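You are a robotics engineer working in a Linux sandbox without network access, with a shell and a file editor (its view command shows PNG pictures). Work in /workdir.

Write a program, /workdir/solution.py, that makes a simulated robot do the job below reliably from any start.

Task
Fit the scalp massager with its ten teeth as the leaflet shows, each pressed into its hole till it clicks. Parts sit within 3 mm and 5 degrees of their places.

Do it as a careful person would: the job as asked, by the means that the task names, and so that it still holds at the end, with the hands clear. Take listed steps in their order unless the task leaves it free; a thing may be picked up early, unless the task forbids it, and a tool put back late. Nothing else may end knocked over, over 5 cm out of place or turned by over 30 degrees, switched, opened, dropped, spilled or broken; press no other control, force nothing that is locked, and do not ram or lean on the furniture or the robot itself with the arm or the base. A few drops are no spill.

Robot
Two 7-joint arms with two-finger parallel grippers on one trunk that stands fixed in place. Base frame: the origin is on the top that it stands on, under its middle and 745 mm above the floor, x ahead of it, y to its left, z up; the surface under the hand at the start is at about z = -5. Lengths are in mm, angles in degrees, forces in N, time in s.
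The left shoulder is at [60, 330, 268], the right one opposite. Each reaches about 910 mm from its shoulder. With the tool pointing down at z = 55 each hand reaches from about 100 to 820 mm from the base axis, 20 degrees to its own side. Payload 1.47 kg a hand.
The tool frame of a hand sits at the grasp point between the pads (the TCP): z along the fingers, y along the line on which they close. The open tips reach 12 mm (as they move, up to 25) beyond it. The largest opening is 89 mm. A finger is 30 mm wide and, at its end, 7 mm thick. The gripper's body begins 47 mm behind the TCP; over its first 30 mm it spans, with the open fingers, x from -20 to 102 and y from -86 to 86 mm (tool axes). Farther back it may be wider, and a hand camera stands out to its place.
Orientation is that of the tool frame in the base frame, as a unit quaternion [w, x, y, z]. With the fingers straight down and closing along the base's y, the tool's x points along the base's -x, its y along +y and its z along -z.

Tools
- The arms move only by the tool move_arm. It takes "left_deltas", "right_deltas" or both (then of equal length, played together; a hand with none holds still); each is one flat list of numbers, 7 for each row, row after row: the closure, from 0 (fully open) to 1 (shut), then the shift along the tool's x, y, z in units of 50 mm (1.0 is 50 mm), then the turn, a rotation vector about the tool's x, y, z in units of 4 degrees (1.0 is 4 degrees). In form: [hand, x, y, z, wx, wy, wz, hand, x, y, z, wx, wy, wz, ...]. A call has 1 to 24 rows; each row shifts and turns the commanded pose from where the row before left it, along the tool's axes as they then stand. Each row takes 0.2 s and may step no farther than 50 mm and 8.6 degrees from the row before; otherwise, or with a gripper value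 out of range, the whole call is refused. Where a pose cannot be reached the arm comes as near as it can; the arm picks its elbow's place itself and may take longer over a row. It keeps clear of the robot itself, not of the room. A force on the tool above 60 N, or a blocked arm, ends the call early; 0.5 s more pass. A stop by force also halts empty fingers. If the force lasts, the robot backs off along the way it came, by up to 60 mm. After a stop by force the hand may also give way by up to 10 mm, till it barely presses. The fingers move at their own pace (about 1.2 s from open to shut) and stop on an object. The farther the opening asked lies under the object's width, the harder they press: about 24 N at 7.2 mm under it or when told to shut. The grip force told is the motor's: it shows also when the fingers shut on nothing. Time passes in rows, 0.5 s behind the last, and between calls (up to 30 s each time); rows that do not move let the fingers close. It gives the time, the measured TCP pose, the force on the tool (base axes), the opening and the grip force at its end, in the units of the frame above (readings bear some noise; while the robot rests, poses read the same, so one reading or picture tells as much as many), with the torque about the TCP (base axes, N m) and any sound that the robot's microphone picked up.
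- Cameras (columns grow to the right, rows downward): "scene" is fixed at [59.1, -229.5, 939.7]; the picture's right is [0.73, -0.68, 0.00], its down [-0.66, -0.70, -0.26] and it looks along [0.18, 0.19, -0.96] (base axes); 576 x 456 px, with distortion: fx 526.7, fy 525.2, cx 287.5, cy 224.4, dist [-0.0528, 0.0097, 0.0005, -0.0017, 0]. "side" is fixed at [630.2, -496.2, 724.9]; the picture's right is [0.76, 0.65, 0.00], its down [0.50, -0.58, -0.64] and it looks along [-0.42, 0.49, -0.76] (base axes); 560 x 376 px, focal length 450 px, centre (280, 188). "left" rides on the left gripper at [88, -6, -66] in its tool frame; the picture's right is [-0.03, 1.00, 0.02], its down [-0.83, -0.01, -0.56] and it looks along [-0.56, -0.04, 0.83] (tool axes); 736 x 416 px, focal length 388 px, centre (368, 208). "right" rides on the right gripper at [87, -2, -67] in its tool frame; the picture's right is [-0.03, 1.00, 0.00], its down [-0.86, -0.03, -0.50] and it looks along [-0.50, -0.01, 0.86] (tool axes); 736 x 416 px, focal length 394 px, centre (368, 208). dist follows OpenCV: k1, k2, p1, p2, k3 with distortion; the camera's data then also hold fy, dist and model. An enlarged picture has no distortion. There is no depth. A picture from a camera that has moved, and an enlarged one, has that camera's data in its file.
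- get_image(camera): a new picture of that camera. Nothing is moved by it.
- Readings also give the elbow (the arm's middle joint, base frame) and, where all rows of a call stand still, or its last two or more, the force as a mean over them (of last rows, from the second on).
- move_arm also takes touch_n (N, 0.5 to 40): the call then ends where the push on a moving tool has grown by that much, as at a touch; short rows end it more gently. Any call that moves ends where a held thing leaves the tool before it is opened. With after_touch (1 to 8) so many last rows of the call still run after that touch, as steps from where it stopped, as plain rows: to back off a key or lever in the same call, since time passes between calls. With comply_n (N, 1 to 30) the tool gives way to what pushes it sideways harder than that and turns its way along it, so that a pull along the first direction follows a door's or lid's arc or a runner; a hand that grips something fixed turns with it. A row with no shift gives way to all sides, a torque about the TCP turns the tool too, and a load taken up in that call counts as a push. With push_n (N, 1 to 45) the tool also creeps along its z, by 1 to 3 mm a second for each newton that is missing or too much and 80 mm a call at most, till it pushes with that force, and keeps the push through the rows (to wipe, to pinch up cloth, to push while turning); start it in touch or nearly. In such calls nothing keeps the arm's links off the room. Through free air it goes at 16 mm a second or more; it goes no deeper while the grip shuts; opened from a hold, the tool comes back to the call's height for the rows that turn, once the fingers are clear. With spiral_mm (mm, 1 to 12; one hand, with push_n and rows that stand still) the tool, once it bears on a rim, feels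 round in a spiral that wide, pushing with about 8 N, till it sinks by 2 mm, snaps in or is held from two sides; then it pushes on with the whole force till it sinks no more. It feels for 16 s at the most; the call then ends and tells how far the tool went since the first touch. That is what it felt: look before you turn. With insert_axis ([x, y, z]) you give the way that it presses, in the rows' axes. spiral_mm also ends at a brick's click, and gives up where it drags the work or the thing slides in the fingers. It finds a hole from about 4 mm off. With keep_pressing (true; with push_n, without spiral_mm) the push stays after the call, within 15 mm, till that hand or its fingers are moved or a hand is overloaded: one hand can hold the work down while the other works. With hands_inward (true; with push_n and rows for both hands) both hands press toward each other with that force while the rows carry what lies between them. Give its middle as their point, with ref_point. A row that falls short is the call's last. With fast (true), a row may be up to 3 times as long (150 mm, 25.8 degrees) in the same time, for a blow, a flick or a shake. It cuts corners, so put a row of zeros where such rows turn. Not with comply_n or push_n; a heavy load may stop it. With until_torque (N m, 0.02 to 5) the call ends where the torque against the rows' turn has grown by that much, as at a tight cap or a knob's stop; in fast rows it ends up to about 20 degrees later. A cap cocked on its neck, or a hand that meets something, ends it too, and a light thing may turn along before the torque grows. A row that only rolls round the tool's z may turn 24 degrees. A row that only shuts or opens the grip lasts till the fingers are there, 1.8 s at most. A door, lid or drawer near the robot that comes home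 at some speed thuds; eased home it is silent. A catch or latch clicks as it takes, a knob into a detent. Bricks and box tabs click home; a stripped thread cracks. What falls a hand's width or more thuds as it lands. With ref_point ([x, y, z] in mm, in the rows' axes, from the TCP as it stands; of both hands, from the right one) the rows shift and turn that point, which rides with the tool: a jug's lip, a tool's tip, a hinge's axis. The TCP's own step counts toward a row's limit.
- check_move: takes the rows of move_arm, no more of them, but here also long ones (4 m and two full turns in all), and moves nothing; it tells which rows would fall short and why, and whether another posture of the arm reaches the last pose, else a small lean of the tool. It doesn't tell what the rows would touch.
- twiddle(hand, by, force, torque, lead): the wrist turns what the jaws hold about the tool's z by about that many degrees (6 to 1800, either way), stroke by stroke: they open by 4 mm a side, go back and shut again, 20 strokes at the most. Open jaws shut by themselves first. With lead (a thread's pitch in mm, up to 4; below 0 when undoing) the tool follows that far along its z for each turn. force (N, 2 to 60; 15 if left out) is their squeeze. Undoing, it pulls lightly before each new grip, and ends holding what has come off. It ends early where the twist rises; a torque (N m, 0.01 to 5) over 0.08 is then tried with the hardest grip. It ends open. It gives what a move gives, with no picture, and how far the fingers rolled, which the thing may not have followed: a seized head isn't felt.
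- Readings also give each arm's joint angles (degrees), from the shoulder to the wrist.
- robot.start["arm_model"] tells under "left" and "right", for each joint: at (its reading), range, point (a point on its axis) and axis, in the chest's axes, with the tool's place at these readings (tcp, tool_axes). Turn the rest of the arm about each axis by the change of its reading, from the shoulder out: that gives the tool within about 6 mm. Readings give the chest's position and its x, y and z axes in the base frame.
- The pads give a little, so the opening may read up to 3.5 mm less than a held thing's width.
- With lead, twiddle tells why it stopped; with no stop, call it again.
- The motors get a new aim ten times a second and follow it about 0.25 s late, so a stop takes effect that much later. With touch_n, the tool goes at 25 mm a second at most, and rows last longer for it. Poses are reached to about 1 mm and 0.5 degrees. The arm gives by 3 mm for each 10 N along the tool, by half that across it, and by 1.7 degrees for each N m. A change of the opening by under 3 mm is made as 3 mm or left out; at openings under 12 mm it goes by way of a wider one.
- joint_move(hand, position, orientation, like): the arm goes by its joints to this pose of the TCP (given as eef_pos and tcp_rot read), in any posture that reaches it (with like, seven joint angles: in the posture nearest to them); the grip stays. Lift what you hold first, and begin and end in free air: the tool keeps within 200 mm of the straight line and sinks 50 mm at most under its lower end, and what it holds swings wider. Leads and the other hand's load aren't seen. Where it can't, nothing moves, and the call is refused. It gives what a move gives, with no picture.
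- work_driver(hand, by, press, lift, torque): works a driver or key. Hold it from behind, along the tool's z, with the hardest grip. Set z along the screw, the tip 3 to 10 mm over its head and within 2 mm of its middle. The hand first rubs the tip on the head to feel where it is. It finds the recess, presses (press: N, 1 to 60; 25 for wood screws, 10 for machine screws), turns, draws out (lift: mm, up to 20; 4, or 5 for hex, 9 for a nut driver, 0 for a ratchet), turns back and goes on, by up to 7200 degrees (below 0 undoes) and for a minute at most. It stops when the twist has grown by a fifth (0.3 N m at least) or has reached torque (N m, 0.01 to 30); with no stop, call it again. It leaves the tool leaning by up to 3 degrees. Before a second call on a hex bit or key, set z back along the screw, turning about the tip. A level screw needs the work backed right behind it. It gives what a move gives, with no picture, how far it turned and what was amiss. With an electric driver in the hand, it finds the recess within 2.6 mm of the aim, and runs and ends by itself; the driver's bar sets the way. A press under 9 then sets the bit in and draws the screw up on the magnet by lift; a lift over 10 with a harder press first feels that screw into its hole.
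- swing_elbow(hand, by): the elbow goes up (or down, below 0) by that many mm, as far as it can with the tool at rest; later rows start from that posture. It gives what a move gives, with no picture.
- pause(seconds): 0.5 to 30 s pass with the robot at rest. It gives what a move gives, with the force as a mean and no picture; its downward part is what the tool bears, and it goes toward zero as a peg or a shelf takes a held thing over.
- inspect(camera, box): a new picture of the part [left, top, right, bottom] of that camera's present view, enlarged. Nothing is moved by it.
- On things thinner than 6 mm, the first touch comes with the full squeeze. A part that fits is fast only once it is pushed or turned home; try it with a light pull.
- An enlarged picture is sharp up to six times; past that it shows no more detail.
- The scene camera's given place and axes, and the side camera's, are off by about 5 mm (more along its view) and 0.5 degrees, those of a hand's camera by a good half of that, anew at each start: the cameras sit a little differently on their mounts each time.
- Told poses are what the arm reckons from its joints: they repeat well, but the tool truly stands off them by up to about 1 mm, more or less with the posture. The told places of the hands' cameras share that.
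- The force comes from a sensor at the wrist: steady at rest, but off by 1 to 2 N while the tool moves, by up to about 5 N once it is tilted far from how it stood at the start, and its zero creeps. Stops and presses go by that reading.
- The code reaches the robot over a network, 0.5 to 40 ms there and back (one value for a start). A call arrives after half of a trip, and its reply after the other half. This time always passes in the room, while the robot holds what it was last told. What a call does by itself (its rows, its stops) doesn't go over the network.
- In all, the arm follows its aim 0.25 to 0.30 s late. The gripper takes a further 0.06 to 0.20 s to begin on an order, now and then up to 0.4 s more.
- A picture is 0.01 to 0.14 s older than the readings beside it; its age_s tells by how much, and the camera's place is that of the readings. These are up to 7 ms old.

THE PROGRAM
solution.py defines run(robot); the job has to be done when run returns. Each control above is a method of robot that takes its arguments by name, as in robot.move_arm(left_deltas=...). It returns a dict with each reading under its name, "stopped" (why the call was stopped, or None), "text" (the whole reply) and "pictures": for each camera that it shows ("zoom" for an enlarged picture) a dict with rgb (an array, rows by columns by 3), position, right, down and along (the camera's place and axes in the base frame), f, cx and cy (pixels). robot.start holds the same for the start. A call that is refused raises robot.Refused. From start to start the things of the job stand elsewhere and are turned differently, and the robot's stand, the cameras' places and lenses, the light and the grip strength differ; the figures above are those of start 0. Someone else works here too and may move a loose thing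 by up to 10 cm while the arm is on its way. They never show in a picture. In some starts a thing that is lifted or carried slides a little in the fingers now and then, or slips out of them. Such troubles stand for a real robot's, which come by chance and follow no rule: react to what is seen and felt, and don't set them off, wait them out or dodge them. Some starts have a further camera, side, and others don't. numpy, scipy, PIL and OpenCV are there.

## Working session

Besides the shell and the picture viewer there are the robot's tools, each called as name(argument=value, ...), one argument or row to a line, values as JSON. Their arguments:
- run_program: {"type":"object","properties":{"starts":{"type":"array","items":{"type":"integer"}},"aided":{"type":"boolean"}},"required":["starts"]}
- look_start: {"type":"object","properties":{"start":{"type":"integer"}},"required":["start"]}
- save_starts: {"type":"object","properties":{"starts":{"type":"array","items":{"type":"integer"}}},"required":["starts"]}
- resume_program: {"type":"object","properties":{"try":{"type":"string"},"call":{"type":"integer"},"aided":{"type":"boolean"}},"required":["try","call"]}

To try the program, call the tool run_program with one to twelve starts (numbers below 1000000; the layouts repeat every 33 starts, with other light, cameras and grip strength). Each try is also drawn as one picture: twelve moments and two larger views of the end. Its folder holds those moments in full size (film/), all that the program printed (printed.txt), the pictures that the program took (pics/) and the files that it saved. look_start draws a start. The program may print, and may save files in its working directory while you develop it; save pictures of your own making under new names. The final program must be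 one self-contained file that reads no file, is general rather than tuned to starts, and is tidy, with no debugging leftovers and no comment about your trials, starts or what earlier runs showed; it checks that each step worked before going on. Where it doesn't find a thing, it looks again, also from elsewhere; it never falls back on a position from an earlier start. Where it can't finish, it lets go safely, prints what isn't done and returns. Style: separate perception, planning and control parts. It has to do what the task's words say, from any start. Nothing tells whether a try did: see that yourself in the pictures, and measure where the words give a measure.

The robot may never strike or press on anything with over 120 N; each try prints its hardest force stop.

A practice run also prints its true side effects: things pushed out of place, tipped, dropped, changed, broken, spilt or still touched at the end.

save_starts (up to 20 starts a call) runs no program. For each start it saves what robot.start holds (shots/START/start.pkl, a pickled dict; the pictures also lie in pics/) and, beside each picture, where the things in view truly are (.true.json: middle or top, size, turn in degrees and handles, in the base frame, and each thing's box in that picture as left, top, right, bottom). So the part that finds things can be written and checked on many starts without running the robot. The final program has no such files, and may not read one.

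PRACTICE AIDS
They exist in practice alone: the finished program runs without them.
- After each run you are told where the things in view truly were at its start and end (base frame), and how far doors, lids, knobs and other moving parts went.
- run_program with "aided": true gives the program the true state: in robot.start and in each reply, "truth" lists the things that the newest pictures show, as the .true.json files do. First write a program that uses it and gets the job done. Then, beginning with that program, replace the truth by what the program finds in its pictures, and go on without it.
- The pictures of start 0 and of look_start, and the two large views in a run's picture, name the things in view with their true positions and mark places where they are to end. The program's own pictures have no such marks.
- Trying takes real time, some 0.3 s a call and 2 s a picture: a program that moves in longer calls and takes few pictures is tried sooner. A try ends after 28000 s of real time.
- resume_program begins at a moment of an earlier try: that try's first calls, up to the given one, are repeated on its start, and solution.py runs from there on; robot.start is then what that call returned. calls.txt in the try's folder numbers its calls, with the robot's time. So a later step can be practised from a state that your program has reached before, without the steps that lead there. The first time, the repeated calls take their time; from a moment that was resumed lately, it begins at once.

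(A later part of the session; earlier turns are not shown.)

```bash
cd /workdir; cat src/50_plan.py
```

```text
# ======================================================================
# Planning
#
# A pose is a row (x, y, z, yaw, lean x, lean y): the TCP, the turn about the
# vertical and the lean as a rotation vector. All zero angles mean fingers down
# and the camera toward the robot. Costs are infinite for what cannot be done.
# ======================================================================

FINGERS_DOWN = np.diag([-1.0, 1.0, -1.0])
WRIST_LENGTH = 247.0
HOUSING_OFFSET = 70.0   # the shoulder's and the elbow's housings stand out sideways
REGRASP_COST = 4.0
LAST_RESORT_COST = 17.0
DRAG_DISTANCE = 32.0
ELBOW_ROOM = 125.0      # a standing tooth nearer than this may hinder taking a lying one
CAMERA_PLACE = np.array([88.0, 0.0, -70.0])
# The arms keep this near to the mat, or else to the right arm's column.
ROOM_LEFT, ROOM_RIGHT, ROOM_BEHIND, ROOM_BEFORE, COLUMN_ROOM = 800.0, 545.0, 350.0, 720.0, 55.0


def pose_axes(poses):
    poses = np.asarray(poses, float)
    return rotation(poses[..., 4:] @ LEVEL) @ rotation(poses[..., 3:4] * UP) @ FINGERS_DOWN


def frame_of(pose):
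    return Frame(pose[:3], pose_axes(pose))


def pose_of(frame):
    lean = turn_between(-UP, frame.axis)
    return np.r_[frame.origin, bearing(-rotation(-lean) @ frame.axes[:, 0]), lean[:2]]


def raised(poses, height):
    return poses + np.multiply.outer(height, np.eye(6)[2])


def poses_at(point, tool_point, yaws, lean):
    """Poses that put a point of the tool on a point; the lean turns with the yaw."""
    yaws = np.atleast_1d(yaws).astype(float)
    leans = (rotation(yaws[:, None] * UP) @ np.asarray(lean, float)[..., None])[:, :2, 0]
    poses = np.c_[np.zeros((len(yaws), 3)), yaws, leans]
    poses[:, :3] = point - (pose_axes(poses) @ np.asarray(tool_point, float)[..., None])[..., 0]
    return poses


def tilted(tilt):
    """Lean about the line on which the fingers close; above 0 lifts the camera."""
    return np.multiply.outer(tilt, [0.0, 1.0, 0.0])


def upright_poses(held, tip, yaws):
    """Poses that stand the held tooth with the tip of its peg on a point."""
    return poses_at(tip, held.frame.origin, yaws, turn_between(FINGERS_DOWN @ held.frame.axis, UP))


def excess(value, free, limit):
    """Cost that is 0 up to the free value and 1 at the limit."""
    return np.maximum((value - free) / (limit - free), 0) ** 2


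class Arm:
    """Kinematics of one arm."""

    def __init__(self, hand, model, chest):
        self.side = 1 if hand == "left" else -1
        self.reference = np.array(model["at"], float)
        self.points = np.array(model["point"], float) + chest
        self.axes = unit(model["axis"])
        self.tool = Frame(np.add(model["tcp"], chest), np.array(model["tool_axes"], float).T)
        self.shoulder = self.points[0]

    def forward(self, joints):
        turn = np.tile(np.eye(3), (len(joints), 1, 1))
        shift = np.zeros((len(joints), 3))
        points, axes = [], []
        for point, axis, angle in zip(self.points, self.axes, (joints - self.reference).T):
            points.append(turn @ point + shift)
            axes.append(turn @ axis)
            turn = turn @ rotation(angle[:, None] * axis)
            shift = points[-1] - turn @ point
        points.append(turn @ self.tool.origin + shift)
        return np.stack(points, 1), np.stack(axes, 1), turn @ self.tool.axes

    def azimuth(self, poses):
        return bearing(poses[..., :3] - WRIST_LENGTH * pose_axes(poses)[..., 2] - self.shoulder)

    def unwound(self, pose, last_joint):
        """The pose with its yaw counted on as far as the last joint is turned."""
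        yaw = self.azimuth(pose) + self.side * (last_joint + 180)
        return np.r_[pose[:3], yaw + wrap(pose[3] - yaw), pose[4:]]

    def step_toward(self, joints, origins, goal, willing, damping):
        """Joint steps that take the tool toward goals, and how far off it is before them."""
        points, axes, turn = self.forward(joints)
        twist = Rotation.from_matrix(goal @ np.swapaxes(turn, 1, 2)).as_rotvec()
        error = np.c_[(origins - points[:, 7]) / 300, twist]
        slope = np.concatenate([np.cross(axes, points[:, 7:] - points[:, :7]) / 300, axes], -1)
        pull = slope * np.array(willing)[:, None]
        step = pull @ np.linalg.solve(np.swapaxes(slope, 1, 2) @ pull + damping * np.eye(6), error[..., None])
        return np.degrees(step[..., 0]), np.linalg.norm(error, axis=1)

    def solve(self, poses):
        """Joint angles with the elbow up for the poses, and whether they reach them."""
        goal, azimuth = pose_axes(poses), self.azimuth(poses)
        joints = np.tile([0.0, -10, 0, 120, 0, 70, 0], (len(poses), 1))
        joints[:, 0] = -self.side * azimuth
        joints[:, 6] = self.side * (poses[:, 3] - azimuth) - 180
        for _ in range(22):
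            step, error = self.step_toward(joints, poses[:, :3], goal, [1, 1, 0.02, 1, 1, 1, 1], 1e-3)
            joints += step * (20 / np.maximum(np.abs(step).max(1, keepdims=True), 20))
        joints[:, 6] = wrap(joints[:, 6])
        return joints, error < 0.01

    def track(self, joints, path):
        """The postures that the arm takes by itself along a path: it moves its joints least."""
        postures = [joints[None]]
        for pose, goal in zip(path[1:], pose_axes(path[1:])):
            postures.append(postures[-1] + self.step_toward(postures[-1], pose[:3], goal, [1] * 7, 1e-4)[0])
        return np.vstack(postures)

    def poses(self, joints):
        points, _, axes = self.forward(joints)
        return np.array([pose_of(Frame(origin, turn)) for origin, turn in zip(points[:, 7], axes)])

    def skeleton(self, joints):
        """Points along the arm: first the shoulder's housing, last the TCP."""
        points = self.forward(joints)[0]
        housing = self.shoulder + HOUSING_OFFSET * heading(-self.side * joints[:, 0] - 90)
        chain = [housing, points[:, 0], points[:, 3], points[:, 5], points[:, 6], points[:, 7]]
        return np.concatenate([np.linspace(a, b, 4, endpoint=False, axis=1)
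                               for a, b in zip(chain, chain[1:])] + [points[:, 7:]], 1)

    def balls(self, joints, opening):
        """The arm as spheres (x, y, z, radius) in each posture; the last four are the hand.

        Those of the shoulder are slim, since the robot guards it by itself.
        """
        links = self.skeleton(joints)
        camera = links[:, -1:] + (self.forward(joints)[2] @ CAMERA_PLACE)[:, None]
        centres = np.concatenate([links[:, :18], elbow_housing(links), links[:, 18:], camera], 1)
        radii = [35] * 4 + [42] * 2 + [65] * 10 + [50, 55, 60] + [45 + opening / 2] * 2 + [15 + opening / 2, 40]
        return np.dstack([centres, np.tile(radii, (len(joints), 1))])


def elbow_housing(links):
    return links[:, 8:9] + links[:, 0:1] - links[:, 4:5]


def ball_gaps(balls, others):
    """Free space from each sphere to the nearest one of the others."""
    flat, others = balls.reshape(-1, 4), others.reshape(-1, 4)
    gaps = (cdist(flat[:, :3], others[:, :3]) - others[:, 3]).min(1) - flat[:, 3]
    return gaps.reshape(balls.shape[:-1])


def hands_gap(arm, other):
    """Least free space between either arm's hand and the other arm (spheres)."""
    return min(ball_gaps(arm[:, -4:], other).min(), ball_gaps(other[:, -4:], arm).min())


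def intrusion(arm, sweep):
    """Cost of an arm's postures for standing near, or over, where the other arm moves (spheres)."""
    flatter = np.array([1, 1, 0.6, 1])
    links, housing = ball_gaps(arm[:, 7:] * flatter, sweep * flatter), ball_gaps(arm[:, 0], sweep)
    return 4 * (excess(links.min(1), 220, 10) + excess(housing, 120, 40))


@dataclass
class Option:
    """A pose for a hand, what it costs, and the opening it needs (None: as it is)."""
    cost: float
    hand: str
    pose: np.ndarray
    opening: float = None


@dataclass
class Pick(Option):
    """A way to take a tooth; upright tells that it can then be stood in a hole."""
    tooth: Tooth = None
    pinch: np.ndarray = None
    upright: bool = True

    @property
    def held(self):
        """The tooth in the tool frame, where the pinch is given too."""
        return Tooth(self.tooth.kind, frame_of(self.pose).relative(self.tooth.frame))


@dataclass
class Nudge(Option):
    """A way to shift a lying tooth with the shut finger tips.

    They touch down at the pose, rise by the lift and then make the stroke.
    """
    tooth: Tooth = None
    lift: float = 0.0
    stroke: np.ndarray = None
    follows: float = 1.0    # the share of the stroke that the tooth travels


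@dataclass
class Drag(Pick):
    """A way to draw a rack aside by one of its teeth."""
    stroke: np.ndarray = None


def resemblance(options, model):
    """From 1 for options that are the same as the model to 0 for quite different ones."""
    poses = np.array([option.pose for option in options])
    shift = np.linalg.norm(poses[:, :3] - model.pose[:3], axis=1)
    turn = np.degrees(Rotation.from_matrix(pose_axes(poses) @ pose_axes(model.pose).T).magnitude())
    same_hand = np.array([option.hand == model.hand for option in options])
    return same_hand * np.exp(-(shift / 60) ** 2) * (0.2 + 0.8 * np.exp(-(turn / 25) ** 2))


class Planner:
    """Chooses poses and routes from the scene and the arms' kinematics."""

    YAWS = np.arange(0.0, 360.0, 15.0)
    MAST = np.array([(0, 0, z, 52) for z in (10, 50)] + [(x, 0, 130, 35) for x in (-70, -20, 30)]
                    + [(-0.1 * z, 0, z, 30) for z in range(170, 700, 40)], float)
    # The robot itself keeps these spheres of a hand off those of an arm's column.
    HAND_GUARDS = np.array([(0, 0, 7, 28), (0, 33, -52, 29), (0, -33, -52, 29), (-22, 0, -100, 45),
                            (0, 0, -170, 50), (84, 0, -79, 28)], float)
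    COLUMN_GUARDS = [(-6, 0, 21, 49), (16, 0, 68, 60), (8, 0, 137, 56), (0, 0, 200, 55)]

    def __init__(self, arms, scene):
        self.arms, self.scene = arms, scene
        feet = [plate.origin for plate in scene.plates]
        column = [(0, 0, -10, 67), (-70, 0, 55, 35)] + [(0, 0, z, 52) for z in range(30, 300, 30)]
        self.body = np.vstack([self.MAST] + [np.add(column, [*foot, 0]) for foot in feet])
        self.guards = np.vstack([np.add(self.COLUMN_GUARDS, [*foot, 0]) for foot in feet])

    # ---- what is in the way

    def obstacles(self):
        """(frame, box, margin) of everything with flat sides."""
        boxes = [(frame, box, 0.0) for frame, box in self.scene.blocks()]
        return boxes + ([(self.scene.leaflet, LEAFLET_BOX, 6.0)] if self.scene.leaflet else [])

    def distance(self, points):
        """From points to the table and the obstacles with flat sides."""
        distance = points[..., 2] - self.scene.table
        for frame, box, margin in self.obstacles():
            distance = np.minimum(distance, box_distance(frame.into(points), box) * frame.scale - margin)
        return distance

    def balls(self, without=None):
        return np.vstack([self.body] + [tooth.balls() for tooth in self.scene.teeth(without)])

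    def clearance(self, poses, opening, held=None, without=None):
        """Least free space round the hand; its bulky parts count as less clear."""
        if len(poses) > 400:
            return np.concatenate([self.clearance(part, opening, held, without)
                                   for part in np.array_split(poses, len(poses) // 300 + 1)])
        axes, origins, balls = pose_axes(poses), poses[:, None, :3], self.balls(without)
        centres = (balls[:, :3] - origins) @ axes
        guards = np.dstack([(self.guards[:, :3] - origins) @ axes, np.tile(self.guards[:, 3], (len(poses), 1))])
        boxes, clear = hand_boxes(opening), 5 * ball_gaps(guards, self.HAND_GUARDS).min(1)
        for group, spacing, margin, share in ((boxes[:4], 6, 0, 1.0), (boxes[4:], 25, 3, 0.6)):
            points = np.vstack([box_edges(box, spacing) for box in group])
            gap = self.distance(points @ np.swapaxes(axes, 1, 2) + origins).min(1)
            for box in group:
                gap = np.minimum(gap, (box_distance(centres, box) - balls[:, 3]).min(1))
            clear = np.minimum(clear, share * (gap - margin))
        for *centre, radius in held.balls()[::2] if held else ():
            gap = np.minimum(self.distance(axes @ centre + poses[:, :3]),
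                             (np.linalg.norm(centres - centre, axis=-1) - balls[:, 3]).min(1))
            clear = np.minimum(clear, gap - radius)
        return clear

    def skirting(self, poses):
        """The poses, shifted outward where they would bring the fingers too near a column."""
        poses, (*tip, radius) = np.array(poses), self.HAND_GUARDS[0]
        for *centre, size in self.guards[1::len(self.COLUMN_GUARDS)]:
            away = poses[..., :3] + pose_axes(poses) @ tip - centre
            needed = np.sqrt(np.maximum((size + radius + 5) ** 2 - away[..., 2:] ** 2, 0))
            lacking = needed - np.linalg.norm(away[..., :2], axis=-1, keepdims=True)
            poses[..., :2] += np.clip(lacking, 0, 30) * unit(away[..., :2])
        return poses

    def overhang(self, hand, links):
        """How far an arm stands out of the space round the work; walls may lie beyond."""
        work = self.scene.work
        x, y, _ = np.moveaxis(work.into(np.concatenate([elbow_housing(links), links[:, 8:]], 1)), -1, 0)
        shoulder = work.into(self.arms[hand].shoulder)
        right = max(ROOM_RIGHT, shoulder[0] + COLUMN_ROOM) - 0.08 * np.abs(y - shoulder[1])
        out = np.max([-x - ROOM_LEFT, x - right, y + 0.08 * np.abs(x) - ROOM_BEHIND, -y - ROOM_BEFORE], 0)
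        return np.maximum(out[:, :-1].max(1), out[:, -1] + 50)

    def posture_holds(self, hand, joints, path):
        """For how many poses of a path the arm stays near enough to its planned posture."""
        arm = self.arms[hand]
        postures = arm.track(joints, path)
        links = arm.skeleton(postures)
        planned = arm.skeleton(arm.solve(path)[0])
        stray = np.linalg.norm(links - planned, axis=-1)
        cramped = ((self.distance(links[:, 8:13]).min(1) < 70)
                   | (postures[:, 3] > 172) | (np.abs(postures[:, 6]) > 166))
        strayed = np.maximum(stray[:, 8], 2.2 * stray[:, 0]) > np.where(cramped, 20, 115)
        strayed |= self.overhang(hand, links) > np.maximum(self.overhang(hand, planned), 0) + 6
        return int(np.argmax(np.append(strayed, True)))

    def passable(self, hand, postures, ends):
        """Whether the arm can go through these postures, clear of the room and its joints' ends.

        They are part of a way between two end postures, which may lie nearer to a wall.
        """
        links = self.arms[hand].skeleton(postures)
        bend, twist = postures[:, 3], np.abs(postures[:, 6])
        at_start, at_goal = self.overhang(hand, self.arms[hand].skeleton(ends))
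        return (bend.max() <= max(176, bend[0], bend[-1]) + 1
                and twist.max() <= max(165, twist[0], twist[-1]) + 1
< truncated lines 317-457 >
.../ 20:
                break
        return picks

    def lying_grips(self, points, yaws, tilts, opening, inset=None):
        """Poses, and their pinches, that grip lying teeth with a finger's corner on the ground.

        The pinch lies inset from the finger's lower side; by default, midway
        along the line on which the pads meet the tooth.
        """
        lift = TOOTH_RADIUS * self.scene.scale - 0.2
        angle = np.radians(np.maximum(np.abs(tilts), 0.01))
        if inset is None:
            inset = np.minimum(lift / (2 * np.sin(angle)), FINGER_HALF_WIDTH)
        pinches = np.stack([np.copysign(FINGER_HALF_WIDTH - inset, -tilts), 0 * angle,
                            tip_reach(opening) - (lift - inset * np.sin(angle)) / np.cos(angle)], -1)
        return poses_at(points, pinches, yaws, tilted(tilts)), pinches

    def lying_families(self, tooth):
        """(upright, opening, penalties, poses, pinches) of the grips on a lying tooth."""
        along = bearing(tooth.frame.axis)
        for opening, narrow in ((PICK_OPENING, 0.0), (17.0, 0.7)):
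            tilt, depth = grid((50, 55, 60, 65), (7.5, 9.5))
            yield (True, opening, narrow + np.abs(tilt - 60) / 15 + (9.5 - depth) / 6,
                   *self.lying_grips(tooth.below_top(depth[:, None]), along + 0 * tilt, tilt, opening))
            turn, skew, tilt, share = grid((0, 180), (0, -7, 7), np.arange(-30, 61, 10),
                                           (0.2, 0.4, 0.55, 0.7))
            yield (False, opening, narrow + np.abs(tilt) / 50 + np.abs(skew) / 14 + 3 * np.abs(share - 0.4),
                   *self.lying_grips(tooth.below_top(share[:, None] * tooth.length),
                                     along + turn + skew, tilt, opening))
        styles = np.array([(0.01, 15.7, 0.0), (0.01, 10, 0.2), (0.01, 7, 0.5), (10, 5.5, 0.9),
                           (20, 4.7, 1.3), (30, 4.3, 1.7), (40, 4.0, 2.1), (52, 3.9, 3.0), (64, 3.9, 3.5)])
        turn, side, style = grid((-90, 90), (-1, 1), range(len(styles)))
        tilt, inset, penalty = styles[style.astype(int)].T
        opening = tooth.length + 10
        yield (False, opening, 0.8 + penalty,
               *self.lying_grips(tooth.middle, along + turn, side * tilt, opening, inset))

    def leaning_families(self, tooth):
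        """The same for a tooth that is propped up on something."""
        for opening, narrow in ((PICK_OPENING, 0.0), (17.0, 0.9)):
            turn, tilt, depth, offset, bite = grid(
                (0, 180), np.arange(-40, 61, 10), np.linspace(7.5, tooth.length - 14, 5), (0, -9, 9), (4, 7))
            pinches = np.c_[offset, 0 * offset, tip_reach(opening) - bite]
            poses = poses_at(tooth.below_top(depth[:, None]), pinches,
                             bearing(tooth.frame.axis) + turn, tilted(tilt))
            cost = narrow + np.abs(tilt) / 60 + np.abs(offset) / 25 + (7 - bite) / 6
            cost[self.clearance(poses, opening, without=tooth) < 0.5] = np.inf
            endwise = -pose_axes(poses)[..., 2] @ tooth.frame.axis
            for upright, chosen in ((True, (endwise > 0.76) & (depth < 8)), (False, np.abs(endwise) < 0.6)):
                yield upright, opening, cost[chosen], poses[chosen], pinches[chosen]

    def lying_picks(self, tooth, placing, without=None):
        """Ways to take a lying or leaning tooth: to stand it in a hole, or just to move it."""
        picks = []
        families = self.lying_families if tooth.flat else self.leaning_families
        for upright, opening, cost, poses, pinches in families(tooth):
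            cost = cost + self.approach_cost(raised(poses, 3), opening, without or tooth)
            family = [Pick(cost[i], None, poses[i], opening, tooth, pinches[i], upright)
                      for i in np.flatnonzero(np.isfinite(cost))]
            sequels = [placing(pick.held) if upright else dict.fromkeys(self.arms, REGRASP_COST)
                       for pick in family]
            for hand in self.arms if family else ():
                strains = self.descent_cost(hand, poses[np.isfinite(cost)])
                picks += [replace(pick, hand=hand, cost=pick.cost + strain + sequel[hand])
                          for pick, strain, sequel in zip(family, strains, sequels)]
        return [pick for pick in picks if np.isfinite(pick.cost)]

    def descent_cost(self, hand, poses):
        costs = self.posture_cost(hand, np.vstack([poses, raised(poses, 40)]))
        return costs.reshape(2, -1).max(0)

    def leeway(self, tooth, way):
        """How far a lying tooth can go that way before it comes up against something."""
        steps = np.arange(0, 91, 2.0)
        balls, others = tooth.balls(), self.balls(tooth)
        centres = balls[:, :3] + np.multiply.outer(steps, way)[:, None]
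        gaps = [np.linalg.norm(centres - other[:3], axis=-1) - other[3] for other in others]
        gaps += [box_distance(frame.into(centres), box) * frame.scale - margin
                 for frame, box, margin in self.obstacles()]
        gaps = (np.array(gaps) - balls[:, 3]).min(2)
        blocked = np.any((gaps < 1.5) & (gaps < gaps[:, :1] - 0.3), 0)
        return steps[np.argmax(blocked) - 1] if blocked.any() else steps[-1]

    def prospect(self, tooth, way, distances):
        """(cost, distance) of the best place that way for taking a lying tooth."""
        places = [(np.inf, 0.0)]
        for distance in np.unique(np.minimum(distances, self.leeway(tooth, way))):
            if distance >= distances[0] / 2:
                there = Tooth(tooth.kind, Frame(distance * way).carry(tooth.frame))
                picks = self.lying_picks(there, self.any_sequel, tooth)
                places += [(pick.cost + distance / 25, distance) for pick in picks]
                places += [(4 * REGRASP_COST - distance / 25, distance)]
        return min(places)

    def nudges(self, tooth):
        """Ways to roll or shove a tooth that lies hemmed in toward where it can be taken."""
        along, nudges = bearing(tooth.frame.axis), []
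        for way in heading(along + np.array([-90, 90])):
            nudges += self.rolls(tooth, way, *self.prospect(tooth, way, (8, 16, 30, 50, 80)))
        for ahead, veer in itertools.product((along, along + 180), (0, -20, 20)):
            way = heading(ahead + veer)
            cost, distance = self.prospect(tooth, way, (20, 40, 65))
            nudges += self.shoves(tooth, ahead, distance * way, cost + abs(veer) / 40)
        return nudges

    def rolls(self, tooth, way, prospect, distance):
        """Strokes with the finger tips' long edge across the tooth, which rolls half as far."""
        turn, skew, lean, length = grid((0, 180), (0, -22, 22, -40, 40), np.arange(-52, 53, 13),
                                        np.unique(np.minimum((4, 6, 8, 11, 15, 20), distance)))
        trailing = length / np.cos(np.radians(skew)) + 2.5
        edge = np.c_[np.where(turn == 0, 1, -1) * (FINGER_HALF_WIDTH - trailing),
                     -FINGER_THICKNESS * np.sign(lean), np.full(len(lean), tip_reach(0))]
        crown = tooth.below_top(0.4 * tooth.length) + TOOTH_RADIUS * self.scene.scale * UP
        poses = poses_at(crown, edge, bearing(way) + turn + skew, np.outer(lean, [1, 0, 0]))
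        cost = prospect + 0.5 + (min(distance, 20) - length) / 6 + np.abs(lean) / 60 + np.abs(skew) / 40
        return self.strokes(Nudge(0, None, None, 0, tooth, lift=-1.2, follows=0.5),
                            poses, np.outer(2 * length, way), cost)

    def shoves(self, tooth, ahead, stroke, prospect):
        """Strokes with a side of the finger tips against the tooth's rear end."""
        turn, offset, forward, sideways = grid((0, 90, 180, 270), (0, -0.6, 0.6), (0, 15, 30),
                                               np.arange(-45, 46, 15))
        front, left = heading(-turn), heading(90 - turn)
        edge = (front + offset[:, None] * left) * [-FINGER_HALF_WIDTH, FINGER_THICKNESS, 0] + tip_reach(0) * UP
        behind = tooth.middle - (tooth.length / 2 + 3 + forward[:, None] / 6) * heading(ahead)
        behind[:, 2] = self.scene.ground(tooth.middle)
        poses = poses_at(behind, edge, ahead + turn, forward[:, None] * left + sideways[:, None] * front)
        tips = np.vstack([corners(box) for box in hand_boxes(0)[:2]])
        rise = behind[:, 2] - poses[:, 2] - (pose_axes(poses)[:, 2] @ tips.T).min(1)
        cost = prospect + 1 + np.abs(offset) + (forward + np.abs(sideways)) / 50
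        return self.strokes(Nudge(0, None, None, 0, tooth, lift=1.2), raised(poses, rise),
                            np.tile(stroke, (len(poses), 1)), np.where(rise < 2.5, cost, np.inf))

    def strokes(self, model, poses, strokes, cost):
        """Those of the nudges that are clear of things and in reach."""
        starts = raised(poses, 3.0 * (model.lift > 0))
        ends = starts + np.c_[strokes, np.zeros_like(strokes)]
        cost = cost + self.approach_cost(starts, 0, model.tooth, 1.2)
        for stage in np.linspace(ends, starts, 5)[:-1]:
            cost[self.clearance(stage, 0, without=model.tooth) < 1.5] = np.inf
        nudges = []
        for hand in self.arms:
            totals = np.max([self.with_posture(hand, stage, cost)
                             for stage in (raised(starts, 40), starts, ends)], 0)
            nudges += [replace(model, cost=totals[i], hand=hand, pose=poses[i], stroke=strokes[i])
                       for i in np.flatnonzero(np.isfinite(totals))]
        return nudges

    def drags(self, tooth):
        """Ways to draw a rack a little aside so that a tooth beside it can be taken."""
        drags, scene = [], self.scene
        for rack in (rack for rack in scene.racks if np.linalg.norm(rack.frame.origin - tooth.middle) < 120):
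            rest = replace(scene, racks=[other for other in scene.racks if other is not rack], table=-np.inf)
            surroundings = Planner(self.arms, rest)
            for slot in rack.filled:
                stroke = DRAG_DISTANCE * unit(rack.mouth(slot) - rack.frame.origin)
                moved = replace(rack, frame=Frame(stroke).carry(rack.frame))
                rim = moved.frame.out(box_edges(rack.boxes[1], 6))
                if min(surroundings.distance(rim).min(),
                       ball_gaps(np.c_[rim, np.zeros(len(rim))], surroundings.balls()).min()) < 3:
                    continue
                after = Planner(self.arms, replace(scene, racks=rest.racks + [moved]))
                room = ball_gaps(tooth.balls(), np.c_[rim, np.zeros(len(rim))]).min()
                prospects = [pick.cost for pick in after.lying_picks(tooth, self.any_sequel)]
                extra = min(prospects + [3 * REGRASP_COST]) + 3 - room / 10
                for pick in self.standing_picks([rack.seated(slot)], self.any_sequel) if room > 15 else ():
                    drags.append(Drag(**{**vars(pick), "cost": pick.cost + extra}, stroke=stroke))
        return drags

    def clearings(self, tooth):
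        """Ways to take away the racked tooth that stands nearest to a lying one."""
        standing = [(np.linalg.norm(other.middle - tooth.middle), other)
                    for rack in self.scene.racks for other in rack.teeth()]
        for distance, other in sorted(standing, key=lambda entry: entry[0]):
            picks = self.standing_picks([other], self.any_sequel) if distance < ELBOW_ROOM else []
            if picks:
                least = min(pick.cost for pick in picks)
                return [replace(pick, cost=pick.cost - least + LAST_RESORT_COST) for pick in picks]
        return []

    def any_sequel(self, _held):
        return dict.fromkeys(self.arms, 2.5)

    def resting_places(self, hand, joints, held, lean, opening, holder, hole):
        """Poses that lay the held tooth on bare table, where a slanted grip can take it."""
        work, radius = self.scene.massager.frame, TOOTH_RADIUS * self.scene.scale
        spots = work.out(np.column_stack(grid(
            np.arange(-245, 246, 35), (-190, -155, -120, -90, 90, 120, 155), [0])))
        spots[:, 2] = self.scene.table + radius
        balls = self.balls()
        room = (np.linalg.norm(spots[:, None, :2] - balls[:, :2], axis=-1) - balls[:, 3]).min(1)
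        for frame, box, margin in self.obstacles():
            room = np.minimum(room, box_distance(frame.into(spots), box) * frame.scale - margin)
        keep = ((room > held.length / 2 + 4) & (spots[:, 0] > self.arms[hand].shoulder[0])
                & (cdist(spots[:, :2], self.guards[:, :2]).min(1) > 120))
        index, yaws = grid(np.flatnonzero(keep), self.YAWS)
        spots, room = spots[index.astype(int)], room[index.astype(int)]
        if len(spots) == 0:
            return []
        poses = poses_at(spots, held.middle, yaws, lean)
        tops = pose_axes(poses) @ held.frame.axis
        poses = raised(poses, (held.length / 2 - radius) * np.abs(tops[:, 2]))
        cost = (self.approach_cost(raised(poses, 4), opening) + excess(room, 55, 20)
                + excess(np.abs(work.into(spots)[:, 0]), 140, 220))
        tops = heading(bearing(tops))
        again, _ = self.lying_grips(spots + tops * (held.length / 2 - 7.5), bearing(tops),
                                    np.full(len(spots), 60.0), PICK_OPENING)
        lying = self.scene.lying(held.kind, spots[0], bearing(tops[0])).frame
        placing = self.insertion_cost(Tooth(held.kind, frame_of(again[0]).relative(lying)), holder, hole)
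        crowding = self.approach_cost(raised(again, 4), PICK_OPENING)
        cost += np.min([self.with_posture(taker, again, crowding + min(placing[taker], 6))
                        for taker in self.arms], 0, initial=4 * REGRASP_COST)
        return self.options(hand, joints, poses, cost)

    def presses(self, hand, joints, tooth):
        """Poses with the shut finger tips on a tooth's top."""
        yaws, tilt = grid(self.YAWS, (0, -7, 7))
        poses = poses_at(tooth.below_top(0), tip_reach(0) * UP, yaws, tilted(tilt))
        return self.options(hand, joints, poses, self.approach_cost(poses, 0, tooth) + np.abs(tilt) / 4, 0)


def line_of_poses(start, end, spacing, turn, least=1):
    change = end - start
    steps = max(np.linalg.norm(change[:3]) / spacing, np.linalg.norm(change[3:]) / turn, least)
    return np.linspace(start, end, int(math.ceil(steps)) + 1)


def joined(path, sequel):
    """A path and another that begins at its end, with the yaw counted on."""
    turns = round((path[-1, 3] - sequel[0, 3]) / 360)
    return np.vstack([path, sequel[1:] + 360 * turns * np.eye(6)[3]])


def arc(centre, start, end, bulge, count):
    """Level points that swing round a centre from start to end, bulging by that much."""
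    a, b = start[:2] - centre[:2], end[:2] - centre[:2]
    share = np.linspace(0, 1, count)
    radius = np.linalg.norm(a) * (1 - share) + np.linalg.norm(b) * share + bulge * np.sin(np.pi * share)
    return centre[:2] + radius[:, None] * heading(bearing(a) + share * (bearing(b) - bearing(a)))[:, :2]
```

```bash
cd /workdir; cat src/60_rig.py; cat src/00_head.py
```

```text
# ======================================================================
# Control: the arms, grippers and cameras
# ======================================================================

HANDS = ("left", "right")
OTHER_HAND = {"left": "right", "right": "left"}


class Setback(Exception):
    """A step did not work; the job looks again and tries anew."""


class Rig:
    """The robot's controls in terms of poses, with the newest readings."""

    def __init__(self, robot):
        self.robot, self.reading = robot, robot.start
        self.closure = {hand: float(np.clip(1 - self.opening(hand) / FULL_OPENING, 0, 1))
                        for hand in HANDS}
        self.lenses = {name: View(picture) for name, picture in robot.start["pictures"].items()}
        self.mounts = {hand: self.tool(hand).relative(self.lenses[hand].camera) for hand in HANDS}
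        self.mount_errors = {hand: [] for hand in HANDS}
        self.whites = {}
        self.clicks = 0

    # ---- readings

    def tool(self, hand):
        w, x, y, z = self.reading[hand + "_tcp_rot"]
        return Frame(self.reading[hand + "_eef_pos"], Rotation.from_quat([x, y, z, w]).as_matrix())

    def camera(self, hand):
        return self.tool(hand).carry(self.mounts[hand])

    def pose(self, hand):
        return pose_of(self.tool(hand))

    def joints(self, hand):
        return np.array(self.reading[hand + "_joint angles"], float)

    def opening(self, hand):
        return float(self.reading[hand + "_grip_width"])

    def force(self, hand):
        return np.array(self.reading[hand + "_contact_force"], float)

    def call(self, control, **arguments):
        """Use one of the robot's controls, counting the clicks that are heard."""
        try:
            reply = getattr(self.robot, control)(**arguments)
        except self.robot.Refused as refusal:
            raise Setback(f"{control} was refused ({refusal})") from refusal
        sound = str(reply.get("heard", ""))
        self.clicks += "snap" in sound or "click" in sound
        return reply

    # ---- cameras

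    def view(self, camera, picture, whole):
        """A picture as a view: colour cast and mounting error removed, fingers masked."""
        view = View(picture)
        if camera in HANDS:
            view.tool = view.camera.carry(self.mounts[camera].relative(Frame(np.zeros(3))))
            errors = self.mount_errors[camera]
            if whole and self.opening(camera) > FULL_OPENING - 0.5:
                fit = fit_fingers(view)
                errors.append((fit.support, view.tool.into(fit.frame.origin)))
                note("fingers", camera, *errors[-1])
            if errors:
                best = max(support for support, _ in errors)
                error = np.median([e for support, e in errors if support > best - 0.1], 0)
                view.camera = Frame(view.camera.origin - view.tool.axes @ error, view.camera.axes)
            fingers = [view.tool.out(corners(box)) for box in hand_boxes(self.opening(camera))[:4]]
            view.blocked = view.cover(fingers, 2)
        if whole:
            self.whites.setdefault(camera, []).append(white_balance(view))
        view.white = np.median(self.whites[camera][-3:], 0)
        return view

    def picture(self, camera):
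        reply = self.call("get_image", camera=camera)
        return self.view(camera, reply["pictures"][camera], True)

    def close_up(self, camera, points, margin):
        """An enlarged picture of the points with a margin (mm); None if out of sight."""
        lens = self.lenses[camera]
        if camera in HANDS:
            lens.camera = self.camera(camera)
        pixels = lens.project(points)
        border = margin * lens.pixels_per_mm(np.mean(points, 0))
        low = np.clip(pixels.min(0) - border, 0, lens.size)
        high = np.clip(pixels.max(0) + border, 0, lens.size)
        if np.any(high - low < 4):
            return None
        size = lens.size * np.clip(np.max((high - low) / lens.size), 1 / 5.5, 1)
        low = np.clip((low + high - size) / 2, 0, lens.size - size)
        reply = self.call("inspect", camera=camera, box=[int(v) for v in (*low, *low + size)])
        return self.view(camera, reply["pictures"]["zoom"], False)

    # ---- moves

    def rows(self, hand, path):
        """Rows that lead along a path whose first pose is the present one."""
        axes = pose_axes(path)
        shifts = (np.diff(path[:, :3], axis=0)[:, None] @ axes[:-1])[:, 0]
        turns = Rotation.from_matrix(np.swapaxes(axes[:-1], 1, 2) @ axes[1:]).as_rotvec(degrees=True)
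        return np.c_[np.full(len(shifts), self.closure[hand]), shifts / 50, turns / 4]

    def still(self, hand, count=1):
        return np.tile([self.closure[hand], 0, 0, 0, 0, 0, 0], (count, 1))

    def play(self, hand, rows, **options):
        """Run rows; gives the reason if they were stopped."""
        for first in range(0, len(rows), 24):
            deltas = {hand + "_deltas": [float(v) for v in rows[first:first + 24].ravel()]}
            self.reading = self.call("move_arm", **deltas, **options)
            if self.reading["stopped"]:
                return self.reading["stopped"]
        return None

    def in_reach(self, hand, path):
        spacing = 1.0
        while len(thinned(path, 60 * spacing, 20 * spacing)) > 25:
            spacing *= 1.25
        rows = self.rows(hand, thinned(path, 60 * spacing, 20 * spacing))
        reply = self.call("check_move", **{hand + "_deltas": [float(v) for v in rows.ravel()]})
        return "fall short" not in reply["text"]

    def follow(self, hand, path, gently=False):
        """Travel through free air; gently goes slowly enough to stop at a touch."""
        path = thinned(path, 10, 2) if gently else thinned(path, 42, 8.2)
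        stopped = self.play(hand, np.vstack([self.rows(hand, path), self.still(hand)]),
                            **({"touch_n": 8.0} if gently else {}))
        if stopped:
            self.reading = self.call("pause", seconds=0.8)      # fingers that lost their load shut
            raise Setback(f"the {hand} arm was stopped on its way ({stopped})")
        if np.linalg.norm(self.tool(hand).origin - path[-1, :3]) > (5 if gently else 12):
            raise Setback(f"the {hand} arm fell short of its goal")

    def raise_elbow(self, hand, by):
        self.reading = self.call("swing_elbow", hand=hand, by=float(max(by, 0) + 10))

    def take_posture(self, hand, joints):
        """Change the arm's posture; the tool ends where it is now."""
        self.reading = self.call("joint_move", hand=hand, like=[float(v) for v in joints],
                                 position=[float(v) for v in self.reading[hand + "_eef_pos"]],
                                 orientation=[float(v) for v in self.reading[hand + "_tcp_rot"]])

    def shift(self, hand, by, spacing=10.0, **options):
        """Shift the commanded pose, also under load; gives the reason of a stop."""
        start = self.pose(hand)
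        path = line_of_poses(start, start + np.r_[by, 0, 0, 0], spacing, 4)
        return self.play(hand, self.rows(hand, path), **options)

    def lower(self, hand, goal, force, spacing=1.0):
        """Line up over a point and sink gently to it; True if something is met before."""
        start = self.pose(hand)
        way = start[2] - goal[2]
        if way <= 0:
            return False
        over = start + np.r_[0.7 * (goal[:2] - start[:2]), -min(way, 0.5), 0, 0, 0]
        down = line_of_poses(over, raised(over, goal[2] - over[2]), max(spacing, way / 22.5), 4)
        return bool(self.play(hand, self.rows(hand, np.vstack([start, down])), touch_n=force))

    def feel_down(self, hand, goal, expected, force, spacing=1.0):
        """Like lower, but a touch above the expected height counts only if it repeats."""
        opening = self.opening(hand)
        for attempt in range(4):
            before = self.pose(hand)
            if not self.lower(hand, goal, force, spacing):
                return False
            *place, height = self.pose(hand)[:3]
            note("felt", height - expected, self.force(hand))
            emptied = self.opening(hand) < opening - 3
            if emptied or height < expected or (attempt > 0 and height > before[2] - 0.7):
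                break
            goal, force = np.r_[place, goal[2]], max(force, 4.0)
        return True

    def set_opening(self, hand, opening):
        closure = float(np.clip(1 - opening / FULL_OPENING, 0, 1))
        if abs(closure - self.closure[hand]) > 0.005:
            self.closure[hand] = closure
            self.play(hand, self.still(hand))


def thinned(path, spacing, turn):
    """As few of a path's poses as keep its corners and the steps within the limits."""
    moves = np.diff(path, axis=0)
    path = path[np.r_[True, np.linalg.norm(moves, axis=1) > 1e-6]] if len(path) > 2 else path
    moves = np.diff(path, axis=0)
    kept = [0]
    for i in range(1, len(path) - 1):
        ahead = path[i + 1] - path[kept[-1]]
        if (np.linalg.norm(ahead[:3]) > spacing or abs(ahead[3]) + np.linalg.norm(ahead[4:]) > turn
                or unit(moves[i - 1]) @ unit(moves[i]) < 0.8):
            kept.append(i)
    return path[kept + [len(path) - 1]]


"""Fit the ten teeth of the scalp massager, in the leaflet's order.

The file has three parts: perception (models fitted to the pictures), planning
(grasps, viewpoints and routes that are in reach and clear of things) and
control (the moves, and the job with its checks). Units: mm, degrees, N.
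"""

import itertools
import math
from contextlib import suppress
from dataclasses import dataclass, field, replace
from functools import partial

import cv2
import numpy as np
from scipy import ndimage
from scipy.spatial.distance import cdist
from scipy.spatial.transform import Rotation

UP = np.array([0.0, 0.0, 1.0])

# Colour directions in which a thing differs from what lies around it.
DARKER = np.array([-1.0, -1.0, -1.0])
REDDER = np.array([1.0, -0.5, -0.5])
ANY_COLOUR = np.zeros(3)
# Brightness and two hue differences, weighted as they count toward an edge.
EDGE_COLOURS = np.array([[1 / 3, 1 / 3, 1 / 3], [1.2, -1.2, 0], [0.6, 0.6, -1.2]]).T
FAINT_EDGE = 0.012
```

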